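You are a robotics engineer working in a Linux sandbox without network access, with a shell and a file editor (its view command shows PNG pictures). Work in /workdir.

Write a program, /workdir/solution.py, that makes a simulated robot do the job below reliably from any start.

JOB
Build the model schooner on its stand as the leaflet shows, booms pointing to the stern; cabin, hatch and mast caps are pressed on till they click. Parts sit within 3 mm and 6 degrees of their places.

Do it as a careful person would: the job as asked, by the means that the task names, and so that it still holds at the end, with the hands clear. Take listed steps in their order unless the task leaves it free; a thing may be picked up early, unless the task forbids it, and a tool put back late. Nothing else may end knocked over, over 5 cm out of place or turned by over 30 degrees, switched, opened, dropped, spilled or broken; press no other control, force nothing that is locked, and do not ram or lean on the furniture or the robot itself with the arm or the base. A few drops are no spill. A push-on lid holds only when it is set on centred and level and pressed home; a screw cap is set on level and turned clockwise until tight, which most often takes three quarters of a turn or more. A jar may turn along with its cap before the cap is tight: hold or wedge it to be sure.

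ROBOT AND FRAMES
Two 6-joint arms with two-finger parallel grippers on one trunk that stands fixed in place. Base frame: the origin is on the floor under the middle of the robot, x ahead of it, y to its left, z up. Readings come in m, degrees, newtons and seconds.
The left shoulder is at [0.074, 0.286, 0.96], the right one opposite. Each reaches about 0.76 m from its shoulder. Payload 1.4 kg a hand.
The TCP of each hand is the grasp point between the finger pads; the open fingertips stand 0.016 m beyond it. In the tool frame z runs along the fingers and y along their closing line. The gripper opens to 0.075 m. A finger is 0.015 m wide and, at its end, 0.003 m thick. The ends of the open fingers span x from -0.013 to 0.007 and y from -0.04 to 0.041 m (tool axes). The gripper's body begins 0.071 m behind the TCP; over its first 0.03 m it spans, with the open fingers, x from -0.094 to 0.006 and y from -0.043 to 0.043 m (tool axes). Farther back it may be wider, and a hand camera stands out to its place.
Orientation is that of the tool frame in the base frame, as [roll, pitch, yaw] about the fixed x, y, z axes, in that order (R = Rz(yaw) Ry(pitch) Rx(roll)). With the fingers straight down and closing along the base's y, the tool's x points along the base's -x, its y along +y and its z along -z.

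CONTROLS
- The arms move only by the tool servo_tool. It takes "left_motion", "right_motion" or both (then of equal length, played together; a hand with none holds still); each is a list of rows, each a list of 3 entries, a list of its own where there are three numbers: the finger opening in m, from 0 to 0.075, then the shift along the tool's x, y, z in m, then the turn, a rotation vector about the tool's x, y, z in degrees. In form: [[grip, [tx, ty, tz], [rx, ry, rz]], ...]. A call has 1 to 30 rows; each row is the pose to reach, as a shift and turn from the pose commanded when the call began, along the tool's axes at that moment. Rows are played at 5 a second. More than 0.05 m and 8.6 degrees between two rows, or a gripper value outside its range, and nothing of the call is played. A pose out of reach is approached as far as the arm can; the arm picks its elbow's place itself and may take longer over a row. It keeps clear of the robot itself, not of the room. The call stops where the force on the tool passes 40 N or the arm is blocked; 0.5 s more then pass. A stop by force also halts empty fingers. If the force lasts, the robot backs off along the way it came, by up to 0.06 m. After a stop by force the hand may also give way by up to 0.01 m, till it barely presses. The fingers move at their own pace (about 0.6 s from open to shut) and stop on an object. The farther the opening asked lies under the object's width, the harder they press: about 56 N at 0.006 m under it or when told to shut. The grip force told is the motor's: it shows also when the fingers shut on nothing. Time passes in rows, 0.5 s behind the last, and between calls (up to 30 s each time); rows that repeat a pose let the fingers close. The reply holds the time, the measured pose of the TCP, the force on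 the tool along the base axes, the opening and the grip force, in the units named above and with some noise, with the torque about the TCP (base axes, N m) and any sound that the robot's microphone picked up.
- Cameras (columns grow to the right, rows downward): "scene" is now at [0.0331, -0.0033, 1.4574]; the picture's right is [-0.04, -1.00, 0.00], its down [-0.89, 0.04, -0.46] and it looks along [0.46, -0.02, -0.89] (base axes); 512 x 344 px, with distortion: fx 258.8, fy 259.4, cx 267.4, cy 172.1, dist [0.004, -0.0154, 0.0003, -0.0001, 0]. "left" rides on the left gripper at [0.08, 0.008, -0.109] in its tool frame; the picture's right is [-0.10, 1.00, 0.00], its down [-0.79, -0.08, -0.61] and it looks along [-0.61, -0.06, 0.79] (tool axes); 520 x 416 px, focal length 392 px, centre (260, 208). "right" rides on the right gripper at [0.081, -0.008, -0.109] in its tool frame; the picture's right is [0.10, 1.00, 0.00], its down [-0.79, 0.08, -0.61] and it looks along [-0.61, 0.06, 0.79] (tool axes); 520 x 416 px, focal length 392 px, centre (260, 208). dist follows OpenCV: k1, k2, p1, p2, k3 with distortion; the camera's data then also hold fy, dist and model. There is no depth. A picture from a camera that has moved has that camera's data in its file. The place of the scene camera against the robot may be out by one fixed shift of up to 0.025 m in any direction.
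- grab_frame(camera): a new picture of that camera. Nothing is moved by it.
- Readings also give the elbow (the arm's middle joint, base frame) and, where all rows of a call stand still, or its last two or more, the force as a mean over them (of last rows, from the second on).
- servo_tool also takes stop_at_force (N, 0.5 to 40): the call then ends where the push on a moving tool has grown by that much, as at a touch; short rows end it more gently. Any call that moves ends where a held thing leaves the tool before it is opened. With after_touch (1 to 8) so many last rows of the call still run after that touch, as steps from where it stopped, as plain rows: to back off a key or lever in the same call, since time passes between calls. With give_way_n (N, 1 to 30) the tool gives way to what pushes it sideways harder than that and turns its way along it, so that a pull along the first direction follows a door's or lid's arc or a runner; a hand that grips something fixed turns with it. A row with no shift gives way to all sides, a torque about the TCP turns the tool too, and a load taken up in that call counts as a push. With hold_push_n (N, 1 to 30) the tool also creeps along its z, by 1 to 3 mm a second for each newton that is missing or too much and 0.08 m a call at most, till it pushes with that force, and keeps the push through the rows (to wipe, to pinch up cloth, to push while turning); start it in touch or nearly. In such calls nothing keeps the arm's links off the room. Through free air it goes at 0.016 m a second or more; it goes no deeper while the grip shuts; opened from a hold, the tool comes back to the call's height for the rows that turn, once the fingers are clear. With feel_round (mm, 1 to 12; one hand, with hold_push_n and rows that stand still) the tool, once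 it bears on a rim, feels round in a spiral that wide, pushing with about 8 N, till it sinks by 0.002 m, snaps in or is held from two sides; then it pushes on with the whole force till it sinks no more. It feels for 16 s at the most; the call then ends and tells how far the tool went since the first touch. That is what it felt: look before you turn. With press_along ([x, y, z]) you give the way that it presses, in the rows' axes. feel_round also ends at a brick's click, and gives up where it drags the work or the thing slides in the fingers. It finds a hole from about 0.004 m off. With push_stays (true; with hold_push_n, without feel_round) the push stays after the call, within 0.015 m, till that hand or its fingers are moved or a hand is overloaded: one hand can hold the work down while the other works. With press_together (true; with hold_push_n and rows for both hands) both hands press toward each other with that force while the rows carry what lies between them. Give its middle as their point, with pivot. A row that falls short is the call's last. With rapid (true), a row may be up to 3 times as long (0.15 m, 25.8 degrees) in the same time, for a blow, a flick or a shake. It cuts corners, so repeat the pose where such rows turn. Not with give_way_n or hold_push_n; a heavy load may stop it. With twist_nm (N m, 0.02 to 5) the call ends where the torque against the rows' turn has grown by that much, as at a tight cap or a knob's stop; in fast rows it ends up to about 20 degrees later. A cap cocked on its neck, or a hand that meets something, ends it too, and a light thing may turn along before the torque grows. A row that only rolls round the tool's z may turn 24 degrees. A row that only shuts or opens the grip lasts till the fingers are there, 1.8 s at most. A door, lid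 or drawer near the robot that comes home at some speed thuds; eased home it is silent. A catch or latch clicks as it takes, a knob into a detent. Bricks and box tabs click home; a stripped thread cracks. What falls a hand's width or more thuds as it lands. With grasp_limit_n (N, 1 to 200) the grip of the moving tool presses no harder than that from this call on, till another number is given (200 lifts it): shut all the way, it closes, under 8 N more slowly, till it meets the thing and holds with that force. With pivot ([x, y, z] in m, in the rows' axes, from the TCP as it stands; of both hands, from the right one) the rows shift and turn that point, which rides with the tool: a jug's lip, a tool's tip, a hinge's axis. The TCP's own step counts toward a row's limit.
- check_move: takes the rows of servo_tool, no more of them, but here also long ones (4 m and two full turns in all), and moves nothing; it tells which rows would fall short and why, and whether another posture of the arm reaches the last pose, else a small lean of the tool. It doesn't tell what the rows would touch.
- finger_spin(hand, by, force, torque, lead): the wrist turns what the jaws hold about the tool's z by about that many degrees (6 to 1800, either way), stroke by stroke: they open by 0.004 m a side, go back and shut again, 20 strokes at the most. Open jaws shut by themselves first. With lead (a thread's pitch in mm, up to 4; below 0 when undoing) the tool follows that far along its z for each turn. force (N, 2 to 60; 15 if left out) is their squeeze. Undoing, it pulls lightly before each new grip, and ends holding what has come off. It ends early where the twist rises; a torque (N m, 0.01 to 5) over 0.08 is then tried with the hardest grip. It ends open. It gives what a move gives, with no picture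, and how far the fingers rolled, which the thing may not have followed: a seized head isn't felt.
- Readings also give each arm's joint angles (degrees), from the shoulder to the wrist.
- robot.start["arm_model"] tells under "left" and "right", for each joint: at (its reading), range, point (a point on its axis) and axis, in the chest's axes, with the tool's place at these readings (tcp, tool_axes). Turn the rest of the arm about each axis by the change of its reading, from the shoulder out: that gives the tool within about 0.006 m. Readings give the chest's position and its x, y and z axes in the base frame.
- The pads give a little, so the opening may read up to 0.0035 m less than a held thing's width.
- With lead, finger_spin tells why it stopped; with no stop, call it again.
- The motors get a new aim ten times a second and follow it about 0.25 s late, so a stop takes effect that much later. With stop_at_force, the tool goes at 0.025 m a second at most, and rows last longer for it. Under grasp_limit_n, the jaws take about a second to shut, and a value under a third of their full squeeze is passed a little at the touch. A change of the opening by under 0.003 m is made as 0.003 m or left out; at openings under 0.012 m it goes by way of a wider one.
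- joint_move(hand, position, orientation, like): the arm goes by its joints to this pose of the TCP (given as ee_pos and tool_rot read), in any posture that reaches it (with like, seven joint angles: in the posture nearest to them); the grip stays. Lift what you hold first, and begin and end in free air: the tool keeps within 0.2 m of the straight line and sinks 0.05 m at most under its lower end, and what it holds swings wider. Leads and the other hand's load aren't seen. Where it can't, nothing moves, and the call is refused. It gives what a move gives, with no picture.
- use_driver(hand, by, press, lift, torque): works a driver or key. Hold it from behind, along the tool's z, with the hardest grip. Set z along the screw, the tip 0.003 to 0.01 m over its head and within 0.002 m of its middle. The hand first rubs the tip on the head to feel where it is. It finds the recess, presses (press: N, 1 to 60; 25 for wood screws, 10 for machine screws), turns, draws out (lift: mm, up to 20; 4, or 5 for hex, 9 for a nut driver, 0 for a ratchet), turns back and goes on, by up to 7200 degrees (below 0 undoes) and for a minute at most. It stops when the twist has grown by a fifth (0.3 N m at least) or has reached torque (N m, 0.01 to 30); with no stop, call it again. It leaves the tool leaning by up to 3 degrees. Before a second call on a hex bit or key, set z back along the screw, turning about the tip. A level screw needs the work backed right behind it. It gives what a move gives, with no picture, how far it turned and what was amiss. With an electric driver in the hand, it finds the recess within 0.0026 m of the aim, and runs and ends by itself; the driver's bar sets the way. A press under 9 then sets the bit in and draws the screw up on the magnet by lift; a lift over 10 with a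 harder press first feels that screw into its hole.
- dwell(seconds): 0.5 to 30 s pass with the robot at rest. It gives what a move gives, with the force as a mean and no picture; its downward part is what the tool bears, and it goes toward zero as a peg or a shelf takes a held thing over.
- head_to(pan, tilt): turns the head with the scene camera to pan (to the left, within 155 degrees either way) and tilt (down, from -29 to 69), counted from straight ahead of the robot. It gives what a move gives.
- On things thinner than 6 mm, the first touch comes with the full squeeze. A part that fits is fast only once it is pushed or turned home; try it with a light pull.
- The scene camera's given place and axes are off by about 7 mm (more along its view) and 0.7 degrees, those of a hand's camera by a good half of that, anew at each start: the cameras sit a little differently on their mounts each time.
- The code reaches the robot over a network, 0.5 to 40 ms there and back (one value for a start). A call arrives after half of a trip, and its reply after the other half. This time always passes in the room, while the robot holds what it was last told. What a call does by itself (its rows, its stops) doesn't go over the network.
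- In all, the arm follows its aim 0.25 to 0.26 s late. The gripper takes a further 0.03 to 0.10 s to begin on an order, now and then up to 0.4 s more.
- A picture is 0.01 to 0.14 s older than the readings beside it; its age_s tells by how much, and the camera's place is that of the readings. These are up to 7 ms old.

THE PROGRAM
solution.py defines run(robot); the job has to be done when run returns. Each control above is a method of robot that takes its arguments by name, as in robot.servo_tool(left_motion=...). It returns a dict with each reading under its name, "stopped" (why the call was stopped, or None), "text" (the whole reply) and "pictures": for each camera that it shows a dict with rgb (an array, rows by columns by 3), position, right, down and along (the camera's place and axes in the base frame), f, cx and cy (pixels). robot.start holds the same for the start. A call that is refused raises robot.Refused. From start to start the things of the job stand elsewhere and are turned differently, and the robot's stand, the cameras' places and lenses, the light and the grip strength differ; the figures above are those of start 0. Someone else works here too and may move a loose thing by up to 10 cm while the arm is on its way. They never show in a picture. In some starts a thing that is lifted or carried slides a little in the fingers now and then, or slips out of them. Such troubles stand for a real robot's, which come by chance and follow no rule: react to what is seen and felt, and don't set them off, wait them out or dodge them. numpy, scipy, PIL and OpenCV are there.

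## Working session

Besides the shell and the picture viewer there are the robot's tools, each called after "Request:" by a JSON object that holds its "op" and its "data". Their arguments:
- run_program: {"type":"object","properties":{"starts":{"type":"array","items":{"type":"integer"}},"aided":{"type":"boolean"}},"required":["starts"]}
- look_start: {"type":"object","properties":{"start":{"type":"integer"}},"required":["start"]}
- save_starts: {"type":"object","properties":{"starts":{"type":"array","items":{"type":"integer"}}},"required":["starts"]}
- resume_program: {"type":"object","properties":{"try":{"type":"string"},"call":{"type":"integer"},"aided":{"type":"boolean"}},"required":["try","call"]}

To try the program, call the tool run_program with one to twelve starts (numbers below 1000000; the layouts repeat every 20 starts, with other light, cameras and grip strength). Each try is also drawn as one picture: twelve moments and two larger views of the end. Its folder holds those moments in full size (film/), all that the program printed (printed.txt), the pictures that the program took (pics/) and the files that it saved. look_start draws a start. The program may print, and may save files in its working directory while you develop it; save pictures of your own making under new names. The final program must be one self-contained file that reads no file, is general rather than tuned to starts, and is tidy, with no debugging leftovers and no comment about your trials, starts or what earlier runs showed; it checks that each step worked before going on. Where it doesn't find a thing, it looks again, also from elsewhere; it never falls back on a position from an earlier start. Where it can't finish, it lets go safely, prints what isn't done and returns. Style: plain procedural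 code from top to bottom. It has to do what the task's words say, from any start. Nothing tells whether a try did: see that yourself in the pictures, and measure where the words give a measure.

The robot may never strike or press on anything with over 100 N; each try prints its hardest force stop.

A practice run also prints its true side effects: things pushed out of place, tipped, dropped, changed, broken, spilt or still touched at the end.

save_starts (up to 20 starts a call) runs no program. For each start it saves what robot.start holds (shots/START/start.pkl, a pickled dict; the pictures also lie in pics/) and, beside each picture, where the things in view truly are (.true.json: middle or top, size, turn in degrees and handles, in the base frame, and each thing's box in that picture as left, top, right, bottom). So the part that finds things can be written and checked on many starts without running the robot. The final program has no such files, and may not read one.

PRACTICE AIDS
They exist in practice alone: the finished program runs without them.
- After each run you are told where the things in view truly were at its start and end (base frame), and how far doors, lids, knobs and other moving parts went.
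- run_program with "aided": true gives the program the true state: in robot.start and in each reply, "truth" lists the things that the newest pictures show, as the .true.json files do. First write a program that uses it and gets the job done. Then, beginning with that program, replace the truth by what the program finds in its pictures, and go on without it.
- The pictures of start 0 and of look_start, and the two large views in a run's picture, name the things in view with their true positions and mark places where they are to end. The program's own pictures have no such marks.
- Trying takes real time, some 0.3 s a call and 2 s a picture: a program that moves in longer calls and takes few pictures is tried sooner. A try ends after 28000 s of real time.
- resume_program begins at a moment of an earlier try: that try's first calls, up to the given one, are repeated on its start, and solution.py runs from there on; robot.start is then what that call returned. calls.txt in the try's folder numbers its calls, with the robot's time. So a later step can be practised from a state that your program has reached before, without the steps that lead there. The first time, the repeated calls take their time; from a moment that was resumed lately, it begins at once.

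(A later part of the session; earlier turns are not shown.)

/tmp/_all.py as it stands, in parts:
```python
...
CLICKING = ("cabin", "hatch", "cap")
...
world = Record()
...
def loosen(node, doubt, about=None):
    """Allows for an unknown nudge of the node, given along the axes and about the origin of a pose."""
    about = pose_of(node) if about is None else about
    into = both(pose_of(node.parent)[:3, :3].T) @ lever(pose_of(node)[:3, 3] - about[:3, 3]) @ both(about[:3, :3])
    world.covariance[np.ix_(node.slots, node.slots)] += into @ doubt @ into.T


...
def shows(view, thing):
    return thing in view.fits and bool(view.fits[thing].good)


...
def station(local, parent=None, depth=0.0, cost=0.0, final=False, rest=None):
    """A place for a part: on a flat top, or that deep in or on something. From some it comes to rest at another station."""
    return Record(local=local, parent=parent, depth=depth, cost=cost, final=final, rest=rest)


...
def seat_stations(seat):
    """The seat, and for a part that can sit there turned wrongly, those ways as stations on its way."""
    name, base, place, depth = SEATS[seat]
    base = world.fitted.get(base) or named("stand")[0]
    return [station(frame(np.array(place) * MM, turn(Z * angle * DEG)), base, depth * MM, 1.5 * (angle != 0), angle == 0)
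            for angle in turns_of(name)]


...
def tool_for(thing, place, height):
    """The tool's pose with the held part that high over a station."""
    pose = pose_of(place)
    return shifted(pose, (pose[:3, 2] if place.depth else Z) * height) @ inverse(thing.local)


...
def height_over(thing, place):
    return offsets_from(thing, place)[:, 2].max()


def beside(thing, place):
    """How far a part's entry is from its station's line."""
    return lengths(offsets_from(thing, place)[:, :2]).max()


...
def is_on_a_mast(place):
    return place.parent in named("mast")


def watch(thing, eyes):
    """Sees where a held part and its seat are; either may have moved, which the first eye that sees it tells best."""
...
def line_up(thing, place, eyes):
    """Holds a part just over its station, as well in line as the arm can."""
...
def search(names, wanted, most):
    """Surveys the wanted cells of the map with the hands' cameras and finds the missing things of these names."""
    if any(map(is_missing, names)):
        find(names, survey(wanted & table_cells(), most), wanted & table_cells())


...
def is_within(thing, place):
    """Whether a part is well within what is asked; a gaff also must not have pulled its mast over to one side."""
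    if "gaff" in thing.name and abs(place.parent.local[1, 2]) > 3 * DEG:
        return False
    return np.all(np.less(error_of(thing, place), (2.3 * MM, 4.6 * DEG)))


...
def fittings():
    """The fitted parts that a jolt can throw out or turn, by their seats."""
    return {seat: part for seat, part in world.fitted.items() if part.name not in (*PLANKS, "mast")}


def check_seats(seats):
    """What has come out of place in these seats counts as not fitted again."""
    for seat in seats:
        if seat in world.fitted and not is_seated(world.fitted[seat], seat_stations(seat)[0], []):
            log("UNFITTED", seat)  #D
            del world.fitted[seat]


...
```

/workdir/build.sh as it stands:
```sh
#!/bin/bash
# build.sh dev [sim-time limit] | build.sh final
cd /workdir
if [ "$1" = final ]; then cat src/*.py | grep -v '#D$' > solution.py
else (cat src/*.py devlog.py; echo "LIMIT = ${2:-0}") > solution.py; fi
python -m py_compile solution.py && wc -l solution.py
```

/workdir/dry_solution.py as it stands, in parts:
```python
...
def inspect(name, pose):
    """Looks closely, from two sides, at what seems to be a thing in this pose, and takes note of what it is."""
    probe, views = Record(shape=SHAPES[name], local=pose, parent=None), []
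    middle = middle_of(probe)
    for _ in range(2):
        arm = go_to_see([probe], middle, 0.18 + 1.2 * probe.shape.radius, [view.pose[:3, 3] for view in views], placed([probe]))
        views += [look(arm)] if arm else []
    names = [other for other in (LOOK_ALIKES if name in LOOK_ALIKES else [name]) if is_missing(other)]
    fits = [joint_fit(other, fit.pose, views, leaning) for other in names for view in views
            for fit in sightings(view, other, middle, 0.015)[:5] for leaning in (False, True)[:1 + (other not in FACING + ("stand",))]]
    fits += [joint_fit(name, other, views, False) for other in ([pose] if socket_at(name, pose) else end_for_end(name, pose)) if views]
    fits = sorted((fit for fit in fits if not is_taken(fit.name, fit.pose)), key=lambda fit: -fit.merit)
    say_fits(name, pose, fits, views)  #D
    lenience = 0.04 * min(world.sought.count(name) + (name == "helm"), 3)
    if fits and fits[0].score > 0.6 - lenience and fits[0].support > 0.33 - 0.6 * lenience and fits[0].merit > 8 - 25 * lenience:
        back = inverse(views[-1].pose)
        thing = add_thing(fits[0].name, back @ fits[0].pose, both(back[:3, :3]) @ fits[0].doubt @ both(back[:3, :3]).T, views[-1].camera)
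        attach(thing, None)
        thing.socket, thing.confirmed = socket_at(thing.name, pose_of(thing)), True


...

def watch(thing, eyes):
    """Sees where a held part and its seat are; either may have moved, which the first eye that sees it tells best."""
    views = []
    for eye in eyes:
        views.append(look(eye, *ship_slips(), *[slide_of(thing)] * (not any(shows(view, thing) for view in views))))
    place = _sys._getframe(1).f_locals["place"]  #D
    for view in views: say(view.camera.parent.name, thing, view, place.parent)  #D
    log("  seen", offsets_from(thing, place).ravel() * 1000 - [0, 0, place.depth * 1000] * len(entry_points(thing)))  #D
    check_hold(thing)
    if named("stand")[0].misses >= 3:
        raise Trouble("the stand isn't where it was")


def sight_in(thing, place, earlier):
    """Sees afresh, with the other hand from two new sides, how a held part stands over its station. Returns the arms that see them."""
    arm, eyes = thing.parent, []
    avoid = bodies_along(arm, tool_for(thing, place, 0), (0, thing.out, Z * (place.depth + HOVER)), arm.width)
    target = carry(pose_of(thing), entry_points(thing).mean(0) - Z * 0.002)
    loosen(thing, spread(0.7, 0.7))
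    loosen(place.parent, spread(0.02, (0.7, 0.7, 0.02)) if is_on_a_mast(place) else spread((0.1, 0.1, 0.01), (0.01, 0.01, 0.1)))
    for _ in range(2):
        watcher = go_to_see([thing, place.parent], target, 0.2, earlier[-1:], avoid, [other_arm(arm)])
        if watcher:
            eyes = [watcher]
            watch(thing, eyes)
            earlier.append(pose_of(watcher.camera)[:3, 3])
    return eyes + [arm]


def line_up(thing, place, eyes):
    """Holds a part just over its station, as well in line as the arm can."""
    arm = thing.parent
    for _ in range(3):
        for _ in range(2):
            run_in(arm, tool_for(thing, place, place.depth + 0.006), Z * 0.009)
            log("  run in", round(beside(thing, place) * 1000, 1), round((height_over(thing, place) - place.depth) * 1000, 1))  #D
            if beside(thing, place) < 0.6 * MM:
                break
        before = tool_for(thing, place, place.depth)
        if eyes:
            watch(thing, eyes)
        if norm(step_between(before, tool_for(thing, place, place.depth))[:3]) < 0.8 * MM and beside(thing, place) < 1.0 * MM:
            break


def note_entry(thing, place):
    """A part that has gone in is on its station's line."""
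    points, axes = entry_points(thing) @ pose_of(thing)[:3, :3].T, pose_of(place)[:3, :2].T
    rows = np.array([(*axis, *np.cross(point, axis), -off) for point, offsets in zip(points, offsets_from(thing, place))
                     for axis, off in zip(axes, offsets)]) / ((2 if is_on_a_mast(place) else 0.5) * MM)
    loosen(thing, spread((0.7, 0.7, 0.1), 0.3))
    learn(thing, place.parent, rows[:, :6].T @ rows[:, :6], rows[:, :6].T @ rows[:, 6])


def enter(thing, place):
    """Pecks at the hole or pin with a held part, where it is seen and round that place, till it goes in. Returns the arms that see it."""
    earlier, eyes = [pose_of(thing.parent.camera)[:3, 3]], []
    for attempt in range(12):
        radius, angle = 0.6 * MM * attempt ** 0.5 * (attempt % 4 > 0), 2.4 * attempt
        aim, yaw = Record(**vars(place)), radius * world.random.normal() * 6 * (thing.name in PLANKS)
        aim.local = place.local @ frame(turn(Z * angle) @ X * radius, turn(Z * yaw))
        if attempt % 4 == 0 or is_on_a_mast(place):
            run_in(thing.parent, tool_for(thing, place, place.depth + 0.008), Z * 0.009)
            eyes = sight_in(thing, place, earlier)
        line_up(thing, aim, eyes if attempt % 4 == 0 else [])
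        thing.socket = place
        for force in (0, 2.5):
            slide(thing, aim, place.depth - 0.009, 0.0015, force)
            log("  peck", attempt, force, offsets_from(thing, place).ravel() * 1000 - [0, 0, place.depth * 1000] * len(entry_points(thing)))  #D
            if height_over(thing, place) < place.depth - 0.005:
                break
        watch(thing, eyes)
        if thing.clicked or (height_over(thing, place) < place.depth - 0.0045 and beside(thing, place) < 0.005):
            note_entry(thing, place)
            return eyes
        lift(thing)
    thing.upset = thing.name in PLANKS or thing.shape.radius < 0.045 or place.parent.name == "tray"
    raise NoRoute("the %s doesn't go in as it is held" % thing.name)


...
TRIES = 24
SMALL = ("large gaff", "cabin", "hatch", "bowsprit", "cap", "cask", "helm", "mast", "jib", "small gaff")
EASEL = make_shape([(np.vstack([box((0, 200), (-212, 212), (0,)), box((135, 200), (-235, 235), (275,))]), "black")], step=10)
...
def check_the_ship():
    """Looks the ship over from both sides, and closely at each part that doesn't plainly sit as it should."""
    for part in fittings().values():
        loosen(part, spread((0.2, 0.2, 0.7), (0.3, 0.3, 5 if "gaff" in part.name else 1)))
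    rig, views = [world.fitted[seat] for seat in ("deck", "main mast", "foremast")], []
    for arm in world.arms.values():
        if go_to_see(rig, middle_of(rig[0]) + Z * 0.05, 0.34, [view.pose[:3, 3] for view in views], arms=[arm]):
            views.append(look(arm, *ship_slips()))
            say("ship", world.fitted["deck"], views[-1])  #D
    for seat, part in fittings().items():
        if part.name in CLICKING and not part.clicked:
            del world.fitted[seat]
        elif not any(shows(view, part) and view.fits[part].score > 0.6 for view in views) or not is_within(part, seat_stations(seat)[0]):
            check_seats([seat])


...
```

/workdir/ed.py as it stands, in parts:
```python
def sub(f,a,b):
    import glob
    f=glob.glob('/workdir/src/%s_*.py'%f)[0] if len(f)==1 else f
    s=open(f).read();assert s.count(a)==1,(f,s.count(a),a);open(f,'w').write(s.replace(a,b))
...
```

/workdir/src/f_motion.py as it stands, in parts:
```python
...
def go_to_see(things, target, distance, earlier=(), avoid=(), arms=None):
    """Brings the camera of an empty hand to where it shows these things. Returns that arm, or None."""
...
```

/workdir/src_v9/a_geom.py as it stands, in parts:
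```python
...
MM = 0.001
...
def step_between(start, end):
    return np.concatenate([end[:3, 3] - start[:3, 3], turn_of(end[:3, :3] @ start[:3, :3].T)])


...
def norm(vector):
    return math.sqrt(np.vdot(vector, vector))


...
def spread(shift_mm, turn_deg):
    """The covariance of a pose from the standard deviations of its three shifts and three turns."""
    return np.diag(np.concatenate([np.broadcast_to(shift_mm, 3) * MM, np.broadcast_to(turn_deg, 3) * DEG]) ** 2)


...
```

```bash
cd /workdir && cat > t122.py <<'E'
import re,glob,numpy as np
for d in sorted(glob.glob('runs/024_*')+glob.glob('runs/020_*')):
    L=open(d+'/printed.txt').read().split('\n');on=False;out=[];last=None;name=''
    for l in L:
        l=re.sub(' +',' ',l)
        if 'FITTED foremast' in l:on=True
        if not on: continue
        m=re.match(r' ?\d+ (large gaff|small gaff|cap|jib|helm|cask) (left|right) legs.*to \[(.*)\]',l)
        if m: name=m.group(1);z=float(m.group(3).split()[2]);name=name if z>860 and name!='jib' else '';out+=['\n   '+name] if name else []
        if not name: continue
        m=re.search(r'(seen|peck \d+ [\d.]+) \[(.*)\]',l)
        if m:
            v=np.array(m.group(2).split(),float)
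            out.append(('P' if m.group(1)!='seen' else 's')+'%.1f/%.0f'%(np.hypot(*v[:2]),v[2]))
        if 'slipped mast' in l: out.append('M')
        if 'down 0' in l or 'check' in l: name=''
    print(d[-3:],' '.join(out))
E
python t122.py | cut -c1-200
```

```text
241 
   large gaff s1.8/6 s2.1/6 s0.8/5 s1.4/6 s0.4/7 P1.0/-9 s0.7/-10 
   small gaff s1.0/6 M s1.0/6 s0.7/5 M s20.8/-6 M s2.8/7 P0.8/-8 s0.6/-8 
   small gaff s3.4/8 s3.2/9 M s1.0/6 M M s1.9/6 M s0.8/6 P0.9/-8 s0.9/-9 
   cap M s2.3/4 s2.0/4 s0.6/7 P1.1/-6 M s0.5/-6 
   cap s1.1/7 s1.6/7 s1.8/5 s0.6/5 P3.0/-7 s2.5/-6
242 
   large gaff s0.4/6 s0.2/7 s1.2/5 s1.2/6 s0.1/5 P0.2/-8 s1.4/-9 
   small gaff s3.2/7 s3.5/7 s0.2/7 P0.6/-9 s0.3/-9 
   cap s2.1/5 s2.4/5 s0.3/6 P3.3/-6 M s2.1/-7 
   cap s1.3/5 s1.5/5 s0.4/6 s0.9/6 P0.7/-6 s0.6/-6
244 
   large gaff s2.7/5 s2.9/6 s3.9/8 M s3.1/6 s1.0/7 P1.3/-6 s0.6/-5 
   small gaff s2.8/7 s3.0/7 s0.6/5 P0.6/-8 s0.8/-8 
   cap s0.7/6 s1.1/5 s0.7/6 P1.8/-6 M s1.1/-6 
   cap s2.0/6 M s1.5/6 M s1.8/5 M s0.7/7 P1.5/-6 s0.9/-6
247 
   large gaff s1.7/7 s1.3/6 s0.7/5 P0.5/-8 s0.6/-9 
   small gaff s1.7/6 s1.2/6 s1.8/6 s0.6/6 P0.0/-8 s0.6/-8 
   cap s2.4/8 s1.6/9 s1.3/7 s0.4/6 P3.3/-6 s3.3/-6 
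   cap s0.3/6 s0.9/6 s1.4/6 s0.7/6 P0.9/-6 s0.8/-6
251 
   large gaff s0.6/8 s0.4/8 s0.8/6 P1.0/-10 s2.7/-10 
   small gaff s1.8/8 s2.8/8 s1.7/4 s0.8/8 P1.0/-9 s1.1/-10 
   cap s1.8/6 s1.5/6 M s0.3/6 P3.0/-6 M s1.0/-6 
   cap s1.4/7 s1.3/7 s1.6/6 s0.4/6 P1.9/-7 s2.0/-7
252 
   large gaff s0.4/8 s1.0/7 s0.9/7 P1.5/-9 s1.1/-9 
   small gaff M s1.6/8 s1.3/8 s1.0/7 s0.3/7 P0.4/-8 s0.1/-9 
   cap s3.2/6 s3.1/6 s1.4/6 s0.2/6 P1.8/-6 M s0.3/-6 
   cap M s0.8/6 s1.0/5 s1.1/7 s0.2/6 P1.8/-6 s1.3/-6
254 
   large gaff s1.5/8 M s5.7/7 M s2.7/6 s1.6/8 s0.8/6 P6.5/-1 P7.4/-2 M M s1.7/-1 s4.1/7 s13.3/6 P0.8/-10 s1.0/-10 
   small gaff s0.8/8 s0.7/8 s1.0/6 P1.0/-9 s0.5/-8 
   cap s4.0/9 M s2.9/9 s1.8/5 s0.4/5 P1.7/-6 s1.3/-6 
   cap s0.6/8 s0.9/8 s0.3/5 P1.1/-7 s0.5/-6
255 
   large gaff s1.1/6 s1.3/6 s4.9/3 s0.9/6 P0.4/-8 s0.7/-9 
   small gaff s4.8/6 M s5.0/6 M M s1.2/5 M s1.8/6 M s0.6/5 P0.8/-8 M s0.3/-9 
   cap M s1.5/7 s4.7/6 s4.4/6 s1.0/6 P1.8/-7 s1.3/-7 
   cap s0.7/5 s0.6/5 M M s0.4/6 M s1.3/4 M s0.9/6 P4.0/-6 M s3.2/-6
256 
   large gaff s1.8/8 s1.0/8 s0.3/7 P1.4/-10 s1.4/-10 
   small gaff s7.0/8 s7.8/7 s2.1/4 s2.2/7 s0.6/6 P0.9/-8 s1.2/-9 
   cap s2.8/7 s2.6/8 s1.2/6 s1.4/7 s0.6/4 P3.0/-7 M s2.9/-7 
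   cap s0.8/7 s0.8/7 s0.4/5 P1.3/-7 s1.0/-7
257 
   large gaff s1.7/7 s3.1/7 s1.0/5 s2.0/6 s1.2/6 P2.1/-7 s2.1/-7 
   small gaff s1.6/8 s1.9/8 s0.2/4 P0.5/-9 s0.6/-9 
   cap s1.4/7 s1.0/7 s0.6/7 P3.9/-6 s4.0/-6 
   cap s0.9/6 s1.4/6 s1.1/6 s0.5/6 P0.7/-6 s0.4/-6
259 
   large gaff s1.6/9 s1.4/7 s0.7/4 P6.1/-0 P4.3/-2 M s2.7/-1 s7.3/6 s4.3/6 P1.0/-8 s1.6/-8 
   small gaff s2.8/8 s3.0/6 s0.6/6 P0.6/-8 s0.7/-8 
   cap s0.8/5 s0.8/5 s0.3/5 P1.5/-7 s1.2/-6 
   cap s0.8/5 s1.2/5 s1.3/7 s0.7/5 P0.4/-7 s0.7/-7
260 
   large gaff s1.8/7 s1.8/7 s2.2/5 s4.7/5 s0.2/5 P6.5/-0 P9.3/-21 M s1.6/-21 
   small gaff s1.3/8 s1.6/8 s1.0/5 P0.4/-8 s0.4/-8 
   cap M s0.8/5 s0.6/5 s0.3/5 P0.6/-7 s0.6/-7 
   cap s2.2/8 s2.1/8 s0.4/5 P2.3/-6 M s0.3/-6
263 
   large gaff s1.1/8 s2.2/8 M s12.6/4 s2.4/7 s3.0/6 P1.7/-8 s1.6/-9
265 
   large gaff s1.3/8 s1.0/8 s1.0/5 P0.9/-10 s1.7/-8 
   small gaff s0.4/6 s0.8/6 s1.0/6 s0.4/7 P0.3/-9 s0.2/-9 
   cap M s1.6/7 s1.9/5 s1.2/12 M s1.1/4 s0.8/7 P1.0/-6 s0.6/-6 
   cap s1.2/6 s5.6/6 s6.5/7 s0.2/7 P0.9/-6 s1.0/-6
266 
   large gaff s0.5/8 s0.6/8 s0.9/7 P1.0/-8 s1.3/-8 
   small gaff s3.9/8 s2.6/8 M s4.0/7 s2.7/8 s0.4/6 P0.4/-9 s0.9/-9 
   cap s1.5/5 s2.6/5 s2.8/6 s0.4/6 P2.0/-7 s0.9/-6 
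   cap s1.7/7 M s1.1/7 s1.4/6 s0.5/6 P1.2/-7 s0.3/-6
268 
   large gaff s3.1/10 s2.8/10 s1.3/6 s0.3/6 P0.3/-9 s0.2/-9 
   small gaff s1.5/7 s1.5/7 s1.3/11 s0.2/3 P0.4/-10 s0.2/-10 
   cap s3.0/8 s5.6/7 M s5.1/7 s1.1/5 s0.5/6 P4.2/-7 s3.4/-7 
   cap s1.0/7 s1.6/7 s1.3/6 s0.2/6 P2.3/-7 s2.1/-6
269 
   large gaff s0.8/5 s0.7/5 s0.3/6 P0.2/-10 s0.4/-10 
   small gaff s1.5/5 s1.1/5 M s1.3/6 M s0.3/5 P0.1/-8 s0.3/-8 
   cap s0.4/6 s0.6/5 M s3.1/5 s0.8/5 P1.2/-7 M s2.1/-6 
   cap s2.2/8 s3.9/8 M s1.8/6 M s0.7/6 M s1.2/6 P1.7/-6 s0.6/-5
270 
   large gaff s1.6/5 s1.3/5 s1.8/4 s1.1/8 s0.8/6 P0.8/-9 s0.7/-9 
   small gaff M s1.3/8 M M s6.4/8 s9.6/6 M s1.8/5 M s0.9/5 P5.4/-0 P5.1/-2 M M s2.8/-1 s3.8/8 M M s12.5/8 P0.8/-9 M M s13.9/-10 s7.7/10 s5.1/10 P0.8/-8 s0.6/-9 
   cap s0.7/5 s0.6/5 s3.9/5 s1.1/5 s0.7/7 P1.6/-7 M s0.9/-6 
   cap s1.4/5 s1.7/5 s1.1/6 s0.9/6 P2.2/-6 M s1.2/-6
272 
   large gaff s1.3/6 s1.8/6 s0.9/10 P0.6/-8 s0.5/-8 
   small gaff M M s5.4/8 s3.1/8 s1.1/6 s1.4/6 s0.9/6 P1.7/-7 s1.4/-7 
   cap M M s1.5/5 s1.3/5 s0.3/6 P0.9/-7 M s0.6/-6 
   cap s1.3/7 s1.3/6 s0.9/7 P1.1/-6 M s0.9/-6
273 
   large gaff s1.7/7 s1.4/7 s0.1/6 P1.3/-9 s1.0/-9 
   small gaff s2.3/6 s2.2/6 M s6.7/7 M s0.6/8 M s2.2/6 P6.7/-0 P6.2/-1 s5.0/-0 s1.6/8 s3.1/8 P1.7/-8 s1.5/-8 
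   cap s1.3/6 s1.1/6 s1.1/5 s0.5/5 P1.1/-6 s1.8/-6 
   cap s0.7/6 s1.4/6 s0.7/5 P0.3/-6 s0.6/-6
274 
   large gaff s0.8/8 s4.1/8 s5.8/4 s1.4/4 s1.3/6 P1.5/-9 s1.4/-10 
   small gaff s0.9/8 M s7.6/7 M M s6.7/5 M M M s0.9/6 P1.2/-10 M s0.8/-10 
   cap s1.7/4 s2.4/5 s0.8/5 s0.8/6 P1.5/-6 s1.5/-6 
   cap s3.3/7 s2.9/8 s0.2/5 P2.2/-7 M s0.8/-6
278 
   large gaff s3.0/7 s3.2/7 s1.7/9 s0.4/5 P1.0/-8 s1.5/-8 
   small gaff s4.6/9 s4.9/9 s0.4/6 P0.7/-9 s1.2/-9 
   cap s1.7/6 s1.8/6 s0.6/6 P2.2/-7 M M s0.7/-6 
   cap s2.6/8 s2.7/7 s0.8/7 P2.6/-6 M s0.4/-6
```

```bash
cd /workdir && cat > e_tmp.py <<'E'
from ed import *
sub('i','''def sight_in(thing, place, earlier):
    """Sees afresh, with the other hand from two new sides, how a held part stands over its station. Returns the arms that see them."""''',
'''def sight_in(thing, place, earlier, sides=2):
    """Sees afresh, with the other hand from new sides, how a held part stands over its station. Returns the arms that see them."""''')
sub('i','''    for _ in range(2):
        watcher = go_to_see(''','''    for _ in range(sides):
        watcher = go_to_see(''')
sub('i','''    """Holds a part just over its station, as well in line as the arm can."""''',
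'''    """Holds a part just over its station, as well in line as the arm can. Returns False if a mast seems to have leant over meanwhile."""''')
sub('i','''        if norm(step_between(before, tool_for(thing, place, place.depth))[:3]) < 0.8 * MM and beside(thing, place) < 1.0 * MM:
            break
''','''        change = norm(step_between(before, tool_for(thing, place, place.depth))[:3])
        if is_on_a_mast(place) and min(change, beside(thing, place)) > 5.5 * MM:
            return False
        if change < 0.8 * MM and beside(thing, place) < 1.0 * MM:
            break
    return True
''')
sub('i','''        line_up(thing, aim, eyes if attempt % 4 == 0 else [])
''','''        if not line_up(thing, aim, eyes if attempt % 4 == 0 else []):
            continue
''')
sub('i','''        watch(thing, eyes)
        if thing.clicked or (height_over(thing, place) < place.depth - 0.0045 and beside(thing, place) < 0.005):
            note_entry''','''        watch(thing, eyes)
        if is_on_a_mast(place) and has_entered(thing, place) and not thing.clicked:
            eyes = sight_in(thing, place, earlier, 1)
        if has_entered(thing, place):
            note_entry''')
sub('i','''def note_entry(thing, place):''','''def has_entered(thing, place):
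    return thing.clicked or (height_over(thing, place) < place.depth - 0.0045 and beside(thing, place) < 0.005)


def note_entry(thing, place):''')
sub('j','''    """Looks the ship over from both sides, and closely at each part that doesn't plainly sit as it should."""
    for part in fittings().values():
        loosen(part, spread((0.2, 0.2, 0.7), (0.3, 0.3, 5 if "gaff" in part.name else 1)))''',
'''    """Looks the ship over from both sides, and closely at the bowsprit and at each part that doesn't plainly sit as it should."""
    for part in fittings().values():
        loosen(part, spread((0.2, 0.2, 0.7), (0.3, 0.3, SWINGS.get(part.name, 1))))''')
sub('j','''        if part.name in CLICKING and not part.clicked:
            del world.fitted[seat]
        elif not any(shows(view, part) and view.fits[part].score > 0.6 for view in views) or not is_within(part, seat_stations(seat)[0]):
            check_seats([seat])''','''        plain = seat != "bowsprit" and any(shows(view, part) and view.fits[part].score > 0.6 for view in views)
        if part.name in CLICKING and not part.clicked:
            del world.fitted[seat]
        elif not plain or not is_within(part, seat_stations(seat)[0]):
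            loosen(part, spread(0, (0, 0, SWINGS.get(part.name, 1))))
            check_seats([seat])''')
sub('j','''SMALL = (''','''SWINGS = {"large gaff": 5, "small gaff": 5, "bowsprit": 3, "jib": 2}  # by how many degrees a jolt may turn these in their seats
SMALL = (''')
E
python e_tmp.py; python lint.py; grep -n "def spread" -A4 src/a_geom.py; grep -c "P.*cap" /dev/null; grep -h "peck 0 0" -B0 -A4 runs/024_start260/printed.txt | tail -12 | cut -c1-150; grep -n "clicked" src/f_motion.py
```

```text
unused top []
dups []
unused local plan_route {'cost'}
longest 140
120:def spread(shift_mm, turn_deg):
121-    """The covariance of a pose from the standard deviations of its three shifts and three turns."""
122-    return np.diag(np.concatenate([np.broadcast_to(shift_mm, 3) * MM, np.broadcast_to(turn_deg, 3) * DEG]) ** 2)
123-
124-
0
--
2224   peck 0 0 [-0.5 -0.3 -6.8]
2224   #375 left cap 0.53/0.55/19 s4 mast 0.97/0.95/14 s0 n6
2224   #376 right cap 0.68/0.82/28 s1 mast 0.71/0.83/10 s0 n8
2224   seen [-0.6  0.  -6.8]
2228   down 0 [-1.2 -0.5  1. ]
--
2295   peck 0 0 [-2.   1.2 -6.5]
2295   slipped mast None 0.29 1.03 [ 0.   0.1  0.  -0.9  0.  -0.1]
2295   slipped small gaff None 0.66 0.83 [-0.   0.   0.  -0.2 -0.1  0.8]
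2295   slipped cap None 0.72 0.93 [ 0.2  0.  -0.2  0.1  1.5 -0. ]
2295   #387 left cap 0.72/0.93/20 s0 mast 0.92/1.03/13 s0 n7
155:    """A snap tells that the part at the hand has clicked home, a pop that it has come off again."""
158:        min(parts, key=lambda part: norm(middle_of(part) - pose_of(arm)[:3, 3])).clicked = sound != "pop"
```

```bash
cd /workdir && export OMP_NUM_THREADS=1 OPENBLAS_NUM_THREADS=1; cat dry.sh ds.sh; ./build.sh dev 0; cp solution.py dry_solution.py; FAST=1 ./dry.sh 0 3 6 11; ./ds.sh 0 3 6 11
```

```text
#!/bin/bash
# dry.sh N.. : dry runs, two at a time -> v/dry/N.txt
export OMP_NUM_THREADS=1 OPENBLAS_NUM_THREADS=1; mkdir -p /workdir/v/dry; cd /workdir
printf "%s\n" "$@" | xargs -P2 -I{} sh -c 'timeout 1500 python fake.py {} > v/dry/{}.txt 2>&1'
for n in "$@"; do echo "$n: $(grep -c legs v/dry/$n.txt) moves $(grep -c Trouble v/dry/$n.txt) troubles $(grep -h 'FAILED\|CRASH' v/dry/$n.txt | head -1| cut -c1-60) $(grep -h END v/dry/$n.txt | awk '{printf "%d s cpu %d fitted %d",$3,$11,$13}')"; done
3197 solution.py
0: 30 moves 3 troubles  1089 s cpu 93 fitted 19
3: 25 moves 1 troubles  918 s cpu 51 fitted 19
6: 25 moves 2 troubles  918 s cpu 50 fitted 19
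11: 25 moves 1 troubles  879 s cpu 59 fitted 19
```

```bash
cd /workdir && ./build.sh dev 4800 && rm -rf src_v10 && cp -r src src_v10 && df -h /workdir | tail -1
```

```text
3197 solution.py
/dev/vda        252G   13G   69G  16% /
```

Request:
{"op": "run_program", "data": {"starts": [281,282,283,284,286,287,291,295,296,297,299], "aided": false}}

```text
start 281: the program ran to its end; ended at 2405 s after 1262 calls; force stops 0; side effects: none; picture: runs/025_start281/film.png
truly, at the start (base frame, m): model stand middle [0.546, -0.09, 0.794], turned 80.0 degrees; black keel middle [0.296, -0.14, 0.746], turned 74.0 degrees; red hull plank middle [0.409, -0.214, 0.746], turned -96.0 degrees; white hull plank middle [0.66, 0.26, 0.746], turned -107.0 degrees; yellow hull plank middle [0.536, 0.208, 0.746], turned -86.0 degrees; blue hull plank middle [0.406, 0.2, 0.746], turned -93.0 degrees; model deck middle [0.301, 0.192, 0.745], turned -90.0 degrees; model helm middle [0.332, -0.299, 0.747], turned 44.0 degrees; model cask middle [0.285, -0.314, 0.747], turned 133.0 degrees; model cask middle [0.614, -0.35, 0.753], turned 40.0 degrees; model bowsprit middle [0.44, -0.599, 0.746], turned -114.0 degrees; jib sail middle [0.55, -0.496, 0.815], turned -92.0 degrees; model mast middle [0.555, -0.361, 0.817], turned -92.0 degrees; large gaff sail middle [0.464, -0.384, 0.817], turned -116.0 degrees; small gaff sail middle [0.486, -0.491, 0.813], turned -92.0 degrees; model cabin middle [0.289, -0.166, 0.761], turned -150.0 degrees
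truly, at the end (base frame, m): model stand middle [0.493, -0.05, 0.794], turned -82.0 degrees; black keel middle [0.492, -0.045, 0.774], turned -82.0 degrees; red hull plank middle [0.493, -0.049, 0.786], turned -82.0 degrees; white hull plank middle [0.493, -0.051, 0.798], turned -82.0 degrees; yellow hull plank middle [0.494, -0.053, 0.81], turned -81.0 degrees; blue hull plank middle [0.494, -0.055, 0.822], turned -82.0 degrees; model deck middle [0.494, -0.055, 0.833], turned -82.0 degrees; model helm middle [0.477, 0.06, 0.844], turned -82.0 degrees; model cask middle [0.515, -0.119, 0.842], turned 168.0 degrees; model cask middle [0.491, -0.122, 0.842], turned -74.0 degrees; model bowsprit middle [0.514, -0.188, 0.838], turned -79.0 degrees; jib sail middle [0.508, -0.156, 0.889], turned -84.0 degrees; model mast middle [0.488, -0.016, 0.892], turned -42.0 degrees; model mast middle [0.5, -0.09, 0.892], turned -67.0 degrees; large gaff sail middle [0.483, 0.028, 0.916], turned -83.0 degrees; small gaff sail middle [0.499, -0.062, 0.913], turned -85.0 degrees
TTED large gaff
2380   #418 ship deck 0.77/1.04/111 s1 n17
2387   slipped large gaff None 0.68 0.81 [ 0.   0.  -0.1  0.1  0.  -1.8]
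2387   #419 ship deck 0.65/0.93/98 s2 n20 bad keel red pl
2394   #420 check bowspr 0.79/1.13/127 s0 deck 0.65/0.90/78 s3 n16 bad blue p keel red pl
2400   #421 check bowspr 0.64/0.97/126 s1 deck 0.74/0.97/54 s1 n12 bad white 
2400   seat bowsprit [ 0.1 -0.1  0.6  0.3 -3.2  2.9]
The schooner is built.
END clock 2404.8 pics 421 calls 1263 real 5551 cpu 409 fitted 19
................................................................................................................................................................................................................................................................................................................................................................................................................................................................................................................................................................................................................................................................................................................................................................................................................................................................................................................................................................................................................................................................................................................................................................................................................................................................................................................................................................................................................................................................................................................................................................................................................................................................................................................................................................................................................................................................................................................................................................................................................................................................................

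start 282: the program ran to its end; ended at 2577 s after 1337 calls; force stops 0; side effects: none; picture: runs/025_start282/film.png
truly, at the start (base frame, m): model stand middle [0.55, -0.032, 0.794], turned -76.0 degrees; black keel middle [0.318, -0.044, 0.746], turned -93.0 degrees; red hull plank middle [0.391, -0.06, 0.746], turned 78.0 degrees; white hull plank middle [0.743, 0.316, 0.746], turned -23.0 degrees; yellow hull plank middle [0.557, 0.314, 0.746], turned -94.0 degrees; blue hull plank middle [0.451, 0.319, 0.746], turned -93.0 degrees; model deck middle [0.335, 0.34, 0.745], turned -93.0 degrees; model helm middle [0.607, -0.261, 0.747], turned -97.0 degrees; model cask middle [0.454, 0.001, 0.753], turned -50.0 degrees; model cask middle [0.493, -0.475, 0.753], turned -162.0 degrees; model bowsprit middle [0.478, -0.212, 0.746], turned -50.0 degrees; jib sail middle [0.555, -0.416, 0.815], turned -94.0 degrees; model mast middle [0.564, -0.281, 0.817], turned -94.0 degrees; model mast middle [0.561, -0.336, 0.817], turned -94.0 degrees; large gaff sail middle [0.53, -0.324, 0.817], turned -95.0 degrees; small gaff sail middle [0.491, -0.408, 0.813], turned -94.0 degrees
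truly, at the end (base frame, m): model stand middle [0.487, 0.023, 0.794], turned -81.0 degrees; black keel middle [0.486, 0.028, 0.774], turned -81.0 degrees; red hull plank middle [0.487, 0.024, 0.786], turned -81.0 degrees; white hull plank middle [0.488, 0.021, 0.798], turned -81.0 degrees; yellow hull plank middle [0.488, 0.019, 0.81], turned -80.0 degrees; blue hull plank middle [0.488, 0.018, 0.822], turned -81.0 degrees; model deck middle [0.488, 0.017, 0.833], turned -81.0 degrees; model helm middle [0.47, 0.132, 0.845], turned -81.0 degrees; model cask middle [0.511, -0.045, 0.842], turned 131.0 degrees; model cask middle [0.487, -0.05, 0.842], turned -65.0 degrees; model bowsprit middle [0.511, -0.115, 0.838], turned -78.0 degrees; jib sail middle [0.504, -0.083, 0.889], turned -82.0 degrees; model mast middle [0.482, 0.057, 0.892], turned 23.0 degrees; model mast middle [0.495, -0.018, 0.892], turned -31.0 degrees; large gaff sail middle [0.474, 0.101, 0.916], turned -79.0 degrees; small gaff sail middle [0.49, 0.01, 0.913], turned -79.0 degrees
s1 n16 bad blue p
2550   seat small gaff [ 0.4  0.1  0.  -0.7  0.3  2.5]
2550 FITTED small gaff
2554   #436 ship deck 0.72/1.02/153 s1 n16
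2563   #437 ship deck 0.73/1.02/119 s4 n20 bad keel
2566   #438 check bowspr 0.55/0.87/131 s2 deck 0.74/1.00/78 s3 n15 bad keel
2572   #439 check bowspr 0.59/0.91/133 s2 deck 0.54/0.75/34 s0 n8 bad blue p yellow white 
2572   seat bowsprit [ 0.   0.   0.1 -0.1 -1.5  2.2]
The schooner is built.
END clock 2577.3 pics 439 calls 1338 real 6009 cpu 484 fitted 19
................................................................................................................................................................................................................................................................................................................................................................................................................................................................................................................................................................................................................................................................................................................................................................................................................................................................................................................................................................................................................................................................................................................................................................................................................................................................................................................................................................................................................................................................................................................................................................................................................................................................................................................................................................................................................................................................................................................................................................................................................................................................................

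start 283: the program ran to its end; ended at 2144 s after 1144 calls; force stops 0; side effects: none; picture: runs/025_start283/film.png
truly, at the start (base frame, m): model stand middle [0.536, 0.023, 0.794], turned 14.0 degrees; black keel middle [0.266, 0.216, 0.746], turned -77.0 degrees; red hull plank middle [0.369, 0.127, 0.746], turned -87.0 degrees; white hull plank middle [0.6, 0.337, 0.746], turned -80.0 degrees; yellow hull plank middle [0.448, 0.473, 0.746], turned -97.0 degrees; blue hull plank middle [0.323, 0.431, 0.746], turned -77.0 degrees; model deck middle [0.208, 0.456, 0.745], turned -84.0 degrees; model helm middle [0.426, -0.074, 0.747], turned 69.0 degrees; model cask middle [0.428, 0.137, 0.753], turned -75.0 degrees; model bowsprit middle [0.329, 0.082, 0.745], turned 71.0 degrees; jib sail middle [0.567, -0.24, 0.815], turned -83.0 degrees; model mast middle [0.551, -0.105, 0.817], turned -83.0 degrees; model mast middle [0.558, -0.16, 0.817], turned -83.0 degrees; large gaff sail middle [0.519, -0.141, 0.817], turned -76.0 degrees; small gaff sail middle [0.503, -0.244, 0.813], turned -83.0 degrees; model cabin middle [0.351, -0.117, 0.773], turned -71.0 degrees
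truly, at the end (base frame, m): model stand middle [0.46, 0.132, 0.794], turned -78.0 degrees; black keel middle [0.459, 0.137, 0.774], turned -78.0 degrees; red hull plank middle [0.46, 0.133, 0.786], turned -78.0 degrees; white hull plank middle [0.461, 0.13, 0.798], turned -77.0 degrees; yellow hull plank middle [0.461, 0.129, 0.81], turned -77.0 degrees; blue hull plank middle [0.461, 0.127, 0.822], turned -78.0 degrees; model deck middle [0.461, 0.126, 0.833], turned -78.0 degrees; model helm middle [0.436, 0.24, 0.844], turned -78.0 degrees; model cask middle [0.487, 0.065, 0.842], turned -78.0 degrees; model cask middle [0.464, 0.06, 0.842], turned -145.0 degrees; model bowsprit middle [0.49, -0.005, 0.838], turned -78.0 degrees; jib sail middle [0.483, 0.027, 0.889], turned -80.0 degrees; model mast middle [0.452, 0.166, 0.892], turned -93.0 degrees; model mast middle [0.468, 0.091, 0.892], turned -5.0 degrees; large gaff sail middle [0.442, 0.209, 0.916], turned -77.0 degrees; small gaff sail middle [0.459, 0.118, 0.913], turned -74.0 degrees
4   #386 check small  0.53/0.82/159 s3 mast 0.78/1.00/37 s1 n15 bad blue p
2128   #387 check small  0.52/0.81/172 s2 mast 0.86/1.10/42 s0 n17 bad white  keel
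2128   seat small gaff [ 0.4 -0.3  0.2 -0.7 -0.3  3.9]
2132   #388 check bowspr 0.59/0.92/130 s3 deck 0.76/0.91/72 s0 n13
2138   #389 check bowspr 0.69/1.01/116 s1 deck 0.64/0.80/43 s1 n10 bad yellow
2138   seat bowsprit [ 0.1 -0.1  0.4  0.1 -0.9 -0.4]
The schooner is built.
END clock 2144.2 pics 389 calls 1145 real 5544 cpu 410 fitted 19
................................................................................................................................................................................................................................................................................................................................................................................................................................................................................................................................................................................................................................................................................................................................................................................................................................................................................................................................................................................................................................................................................................................................................................................................................................................................................................................................................................................................................................................................................................................................................................................................................................................................................................................................................................................................................................................................................................................................................................................................................................................................................

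start 284: the program ran to its end; ended at 2766 s after 1416 calls; force stops 0; side effects: none; picture: runs/025_start284/film.png
truly, at the start (base frame, m): model stand middle [0.605, -0.064, 0.794], turned 25.0 degrees; black keel middle [0.325, -0.075, 0.746], turned -89.0 degrees; red hull plank middle [0.387, -0.054, 0.746], turned -85.0 degrees; white hull plank middle [0.632, 0.312, 0.746], turned 108.0 degrees; yellow hull plank middle [0.523, 0.256, 0.746], turned -89.0 degrees; blue hull plank middle [0.444, 0.246, 0.746], turned -88.0 degrees; model deck middle [0.358, 0.236, 0.745], turned -93.0 degrees; model helm middle [0.717, -0.364, 0.747], turned 52.0 degrees; model cask middle [0.554, -0.24, 0.753], turned -37.0 degrees; model cask middle [0.472, -0.086, 0.753], turned -130.0 degrees; model bowsprit middle [0.395, -0.254, 0.746], turned -2.0 degrees; model mast middle [0.611, -0.29, 0.817], turned -89.0 degrees; model mast middle [0.612, -0.345, 0.817], turned -89.0 degrees; large gaff sail middle [0.53, -0.318, 0.817], turned -84.0 degrees; small gaff sail middle [0.548, -0.423, 0.813], turned -89.0 degrees; model cabin middle [0.482, -0.264, 0.773], turned -91.0 degrees
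truly, at the end (base frame, m): model stand middle [0.491, -0.029, 0.794], turned -111.0 degrees; black keel middle [0.493, -0.024, 0.774], turned -111.0 degrees; red hull plank middle [0.492, -0.028, 0.786], turned -111.0 degrees; white hull plank middle [0.491, -0.031, 0.798], turned -111.0 degrees; yellow hull plank middle [0.49, -0.032, 0.81], turned -111.0 degrees; blue hull plank middle [0.49, -0.034, 0.822], turned -111.0 degrees; model deck middle [0.49, -0.034, 0.833], turned -111.0 degrees; model helm middle [0.532, 0.074, 0.844], turned -113.0 degrees; model cask middle [0.477, -0.1, 0.842], turned 33.0 degrees; model cask middle [0.455, -0.091, 0.842], turned 83.0 degrees; model bowsprit middle [0.441, -0.159, 0.838], turned -111.0 degrees; jib sail middle [0.452, -0.129, 0.889], turned -115.0 degrees; model mast middle [0.478, -0.068, 0.892], turned -27.0 degrees; model mast middle [0.504, 0.003, 0.892], turned -83.0 degrees; large gaff sail middle [0.52, 0.044, 0.917], turned -110.0 degrees; small gaff sail middle [0.49, -0.043, 0.913], turned -115.0 degrees
4/69 s1 n15 bad white  keel
2743   slipped bowsprit None 1.05 1.12 [ 0.   0.   0.2 -1.2  0.1  0.1]
2743   #452 check bowspr 0.79/1.12/114 s2 deck 0.76/1.02/69 s1 n16 bad keel
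2743   seat bowsprit [0.2 0.2 0.9 0.1 0.6 0.1]
2754   #453 check small  0.52/0.82/174 s1 mast 0.81/1.03/27 s1 n13
2761   #454 check small  0.44/0.77/157 s7 mast 0.80/1.06/41 s0 n11
2761   seat small gaff [ 0.3  0.1  0.3 -0.6 -0.  -3.7]
The schooner is built.
END clock 2766.4 pics 454 calls 1417 real 6181 cpu 495 fitted 19
................................................................................................................................................................................................................................................................................................................................................................................................................................................................................................................................................................................................................................................................................................................................................................................................................................................................................................................................................................................................................................................................................................................................................................................................................................................................................................................................................................................................................................................................................................................................................................................................................................................................................................................................................................................................................................................................................................................................................................................................................................................................................

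start 286: the program ran to its end; ended at 2218 s after 1142 calls; force stops 0; side effects: none; picture: runs/025_start286/film.png
truly, at the start (base frame, m): model stand middle [0.575, -0.094, 0.794], turned 49.0 degrees; black keel middle [0.355, -0.18, 0.746], turned 2.0 degrees; red hull plank middle [0.415, 0.054, 0.746], turned -112.0 degrees; white hull plank middle [0.673, 0.235, 0.746], turned 81.0 degrees; yellow hull plank middle [0.537, 0.334, 0.746], turned -87.0 degrees; blue hull plank middle [0.442, 0.361, 0.746], turned -98.0 degrees; model deck middle [0.348, 0.387, 0.745], turned -92.0 degrees; model helm middle [0.429, 0.033, 0.759], turned 120.0 degrees; model cask middle [0.444, -0.097, 0.753], turned 55.0 degrees; model bowsprit middle [0.359, -0.463, 0.746], turned 132.0 degrees; jib sail middle [0.527, -0.392, 0.815], turned -96.0 degrees; model mast middle [0.541, -0.257, 0.817], turned -96.0 degrees; model mast middle [0.535, -0.312, 0.817], turned -96.0 degrees; large gaff sail middle [0.474, -0.278, 0.817], turned -96.0 degrees; small gaff sail middle [0.463, -0.382, 0.813], turned -96.0 degrees; model cabin middle [0.428, -0.196, 0.768], turned -128.0 degrees
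truly, at the end (base frame, m): model stand middle [0.502, 0.038, 0.794], turned -111.0 degrees; black keel middle [0.504, 0.043, 0.774], turned -111.0 degrees; red hull plank middle [0.503, 0.039, 0.786], turned -111.0 degrees; white hull plank middle [0.502, 0.036, 0.798], turned -111.0 degrees; yellow hull plank middle [0.501, 0.034, 0.81], turned -111.0 degrees; blue hull plank middle [0.501, 0.033, 0.822], turned -111.0 degrees; model deck middle [0.5, 0.033, 0.833], turned -111.0 degrees; model helm middle [0.542, 0.142, 0.844], turned -108.0 degrees; model cask middle [0.466, -0.024, 0.842], turned -55.0 degrees; model cask middle [0.488, -0.033, 0.842], turned 144.0 degrees; model bowsprit middle [0.453, -0.092, 0.838], turned -110.0 degrees; jib sail middle [0.464, -0.062, 0.889], turned -111.0 degrees; model mast middle [0.514, 0.071, 0.892], turned -36.0 degrees; model mast middle [0.489, -0.001, 0.892], turned -66.0 degrees; large gaff sail middle [0.528, 0.112, 0.916], turned -108.0 degrees; small gaff sail middle [0.499, 0.026, 0.913], turned -110.0 degrees
1 n10 bad helm
2181   seat cap [-0.   0.   0.4 -0.  -0.   0. ]
2181 FITTED fore cap
2190   #394 ship deck 0.73/1.01/146 s3 n21 bad keel
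2198   #395 ship deck 0.74/0.97/121 s3 n19 bad blue p white 
2202   #396 check bowspr 0.69/0.99/131 s0 deck 0.70/0.89/42 s2 n12 bad white 
2211   #397 check bowspr 0.60/0.94/106 s3 deck 0.68/0.92/69 s1 n17 bad white  keel
2211   seat bowsprit [-0.   0.2  0.4 -0.7 -1.3  0.5]
The schooner is built.
END clock 2218.2 pics 397 calls 1143 real 5365 cpu 427 fitted 19
................................................................................................................................................................................................................................................................................................................................................................................................................................................................................................................................................................................................................................................................................................................................................................................................................................................................................................................................................................................................................................................................................................................................................................................................................................................................................................................................................................................................................................................................................................................................................................................................................................................................................................................................................................................................................................................................................................................................................................................................................................................................................

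start 287: the program ran to its end; ended at 4804 s after 2225 calls; force stops 0; side effects: none; picture: runs/025_start287/film.png
truly, at the start (base frame, m): model stand middle [0.504, 0.087, 0.794], turned -29.0 degrees; black keel middle [0.388, -0.088, 0.746], turned 153.0 degrees; red hull plank middle [0.217, -0.111, 0.746], turned 93.0 degrees; white hull plank middle [0.665, 0.353, 0.746], turned 140.0 degrees; yellow hull plank middle [0.397, 0.322, 0.746], turned -88.0 degrees; blue hull plank middle [0.324, 0.334, 0.746], turned -88.0 degrees; model deck middle [0.223, 0.269, 0.745], turned -101.0 degrees; model helm middle [0.49, -0.025, 0.747], turned -62.0 degrees; model cask middle [0.45, -0.121, 0.765], turned -76.0 degrees; model bowsprit middle [0.278, 0.088, 0.746], turned 93.0 degrees; jib sail middle [0.49, -0.387, 0.815], turned -88.0 degrees; model mast middle [0.485, -0.252, 0.817], turned -88.0 degrees; large gaff sail middle [0.31, -0.276, 0.817], turned -87.0 degrees; small gaff sail middle [0.425, -0.386, 0.813], turned -88.0 degrees; model cabin middle [0.304, -0.153, 0.749], turned 89.0 degrees; cargo hatch middle [0.186, -0.243, 0.746], turned -82.0 degrees
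truly, at the end (base frame, m): model stand middle [0.423, 0.1, 0.794], turned -115.0 degrees; white hull plank middle [0.422, 0.098, 0.798], turned -115.0 degrees; yellow hull plank middle [0.421, 0.096, 0.81], turned -116.0 degrees; blue hull plank middle [0.42, 0.095, 0.822], turned -115.0 degrees; model deck middle [0.42, 0.095, 0.833], turned -115.0 degrees; model helm middle [0.467, 0.357, 0.752], turned -85.0 degrees; model cask middle [0.594, -0.3, 0.753], turned -3.0 degrees; model bowsprit middle [0.278, 0.088, 0.746], turned 93.0 degrees; jib sail middle [0.49, -0.387, 0.815], turned -88.0 degrees; model mast middle [0.485, -0.252, 0.817], turned -88.0 degrees; model mast middle [0.487, -0.307, 0.817], turned -88.0 degrees; large gaff sail middle [0.31, -0.276, 0.817], turned -87.0 degrees; small gaff sail middle [0.425, -0.386, 0.813], turned -88.0 degrees; model cabin middle [0.451, 0.16, 0.848], turned -116.0 degrees; cargo hatch middle [0.42, 0.095, 0.845], turned 65.0 degrees; mast cap middle [0.272, -0.361, 0.771], turned -173.0 degrees
0.45/1
4739   inspect helm [486.7 160.1 748.6] #943 #944 helm 0.25/0.23/-4 helm 0.42/0.30/-7
4746   #945 survey n0
4748   #946 survey n0
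4750   #947 survey n1
4755   #948 survey n0
4758   #949 survey n9 bad small 
4764   #950 survey n13 bad yellow keel
4768   #951 survey n5
4775   #952 survey n8
4777   #953 survey n9
4785   #954 survey n9
4787   #955 survey n2
4790   #956 survey n5
4793   #957 survey n2
4797   #958 survey n6
LIMIT
END clock 4803.6 pics 958 calls 2226 real 7114 cpu 704 fitted 8
................................................................................................................................................................................................................................................................................................................................................................................................................................................................................................................................................................................................................................................................................................................................................................................................................................................................................................................................................................................................................................................................................................................................................................................................................................................................................................................................................................................................................................................................................................................................................................................................................................................................................................................................................................................................................................................................................................................................................................................................................................................................................

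start 291: the program ran to its end; ended at 2279 s after 1192 calls; force stops 1, the hardest at 56 N; side effects: none; picture: runs/025_start291/film.png
truly, at the start (base frame, m): model stand middle [0.529, 0.294, 0.794], turned -163.0 degrees; black keel middle [0.268, 0.153, 0.746], turned 92.0 degrees; red hull plank middle [0.361, 0.165, 0.746], turned -92.0 degrees; white hull plank middle [0.682, 0.55, 0.746], turned 1.0 degrees; yellow hull plank middle [0.427, 0.546, 0.746], turned -85.0 degrees; blue hull plank middle [0.349, 0.485, 0.746], turned -84.0 degrees; model deck middle [0.238, 0.535, 0.745], turned -89.0 degrees; model helm middle [0.277, 0.258, 0.747], turned -34.0 degrees; model cask middle [0.655, -0.016, 0.753], turned -90.0 degrees; model cask middle [0.481, 0.115, 0.753], turned -145.0 degrees; model bowsprit middle [0.592, -0.022, 0.746], turned 117.0 degrees; jib sail middle [0.564, -0.155, 0.815], turned -85.0 degrees; model mast middle [0.551, -0.021, 0.817], turned -85.0 degrees; model mast middle [0.556, -0.075, 0.817], turned -85.0 degrees; large gaff sail middle [0.514, -0.05, 0.817], turned -88.0 degrees; small gaff sail middle [0.499, -0.158, 0.813], turned -85.0 degrees
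truly, at the end (base frame, m): model stand middle [0.448, 0.217, 0.794], turned -95.0 degrees; black keel middle [0.448, 0.222, 0.774], turned -95.0 degrees; white hull plank middle [0.448, 0.215, 0.798], turned -95.0 degrees; yellow hull plank middle [0.448, 0.213, 0.81], turned -95.0 degrees; blue hull plank middle [0.447, 0.212, 0.822], turned -95.0 degrees; model deck middle [0.448, 0.211, 0.833], turned -95.0 degrees; model helm middle [0.457, 0.328, 0.844], turned -94.0 degrees; model cask middle [0.431, 0.147, 0.842], turned -78.0 degrees; model cask middle [0.454, 0.145, 0.842], turned 115.0 degrees; model bowsprit middle [0.436, 0.078, 0.838], turned -96.0 degrees; jib sail middle [0.439, 0.111, 0.889], turned -96.0 degrees; model mast middle [0.451, 0.251, 0.892], turned -136.0 degrees; model mast middle [0.445, 0.176, 0.892], turned -79.0 degrees; large gaff sail middle [0.456, 0.295, 0.916], turned -96.0 degrees; small gaff sail middle [0.448, 0.204, 0.913], turned -96.0 degrees; model cabin middle [0.454, 0.283, 0.848], turned 85.0 degrees
 mast 0.80/1.06/35 s1 n11
2244   seat large gaff [-0.1  0.  -0.1 -0.4  0.2 -1.2]
2244 FITTED large gaff
2247   #397 ship deck 0.83/1.06/128 s1 n21 bad red pl keel
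2254   #398 ship deck 0.77/1.06/127 s2 n20
2263   #399 check bowspr 0.55/0.90/130 s1 deck 0.71/0.91/72 s3 n15
2271   #400 check bowspr 0.71/1.06/127 s2 deck 0.64/0.82/39 s4 n10 bad yellow white 
2271   seat bowsprit [ 0.3  0.2  0.5 -0.  -0.8 -1. ]
The schooner is built.
END clock 2278.6 pics 400 calls 1193 real 5434 cpu 415 fitted 19
................................................................................................................................................................................................................................................................................................................................................................................................................................................................................................................................................................................................................................................................................................................................................................................................................................................................................................................................................................................................................................................................................................................................................................................................................................................................................................................................................................................................................................................................................................................................................................................................................................................................................................................................................................................................................................................................................................................................................................................................................................................................................

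start 295: the program ran to its end; ended at 2449 s after 1246 calls; force stops 0; side effects: none; picture: runs/025_start295/film.png
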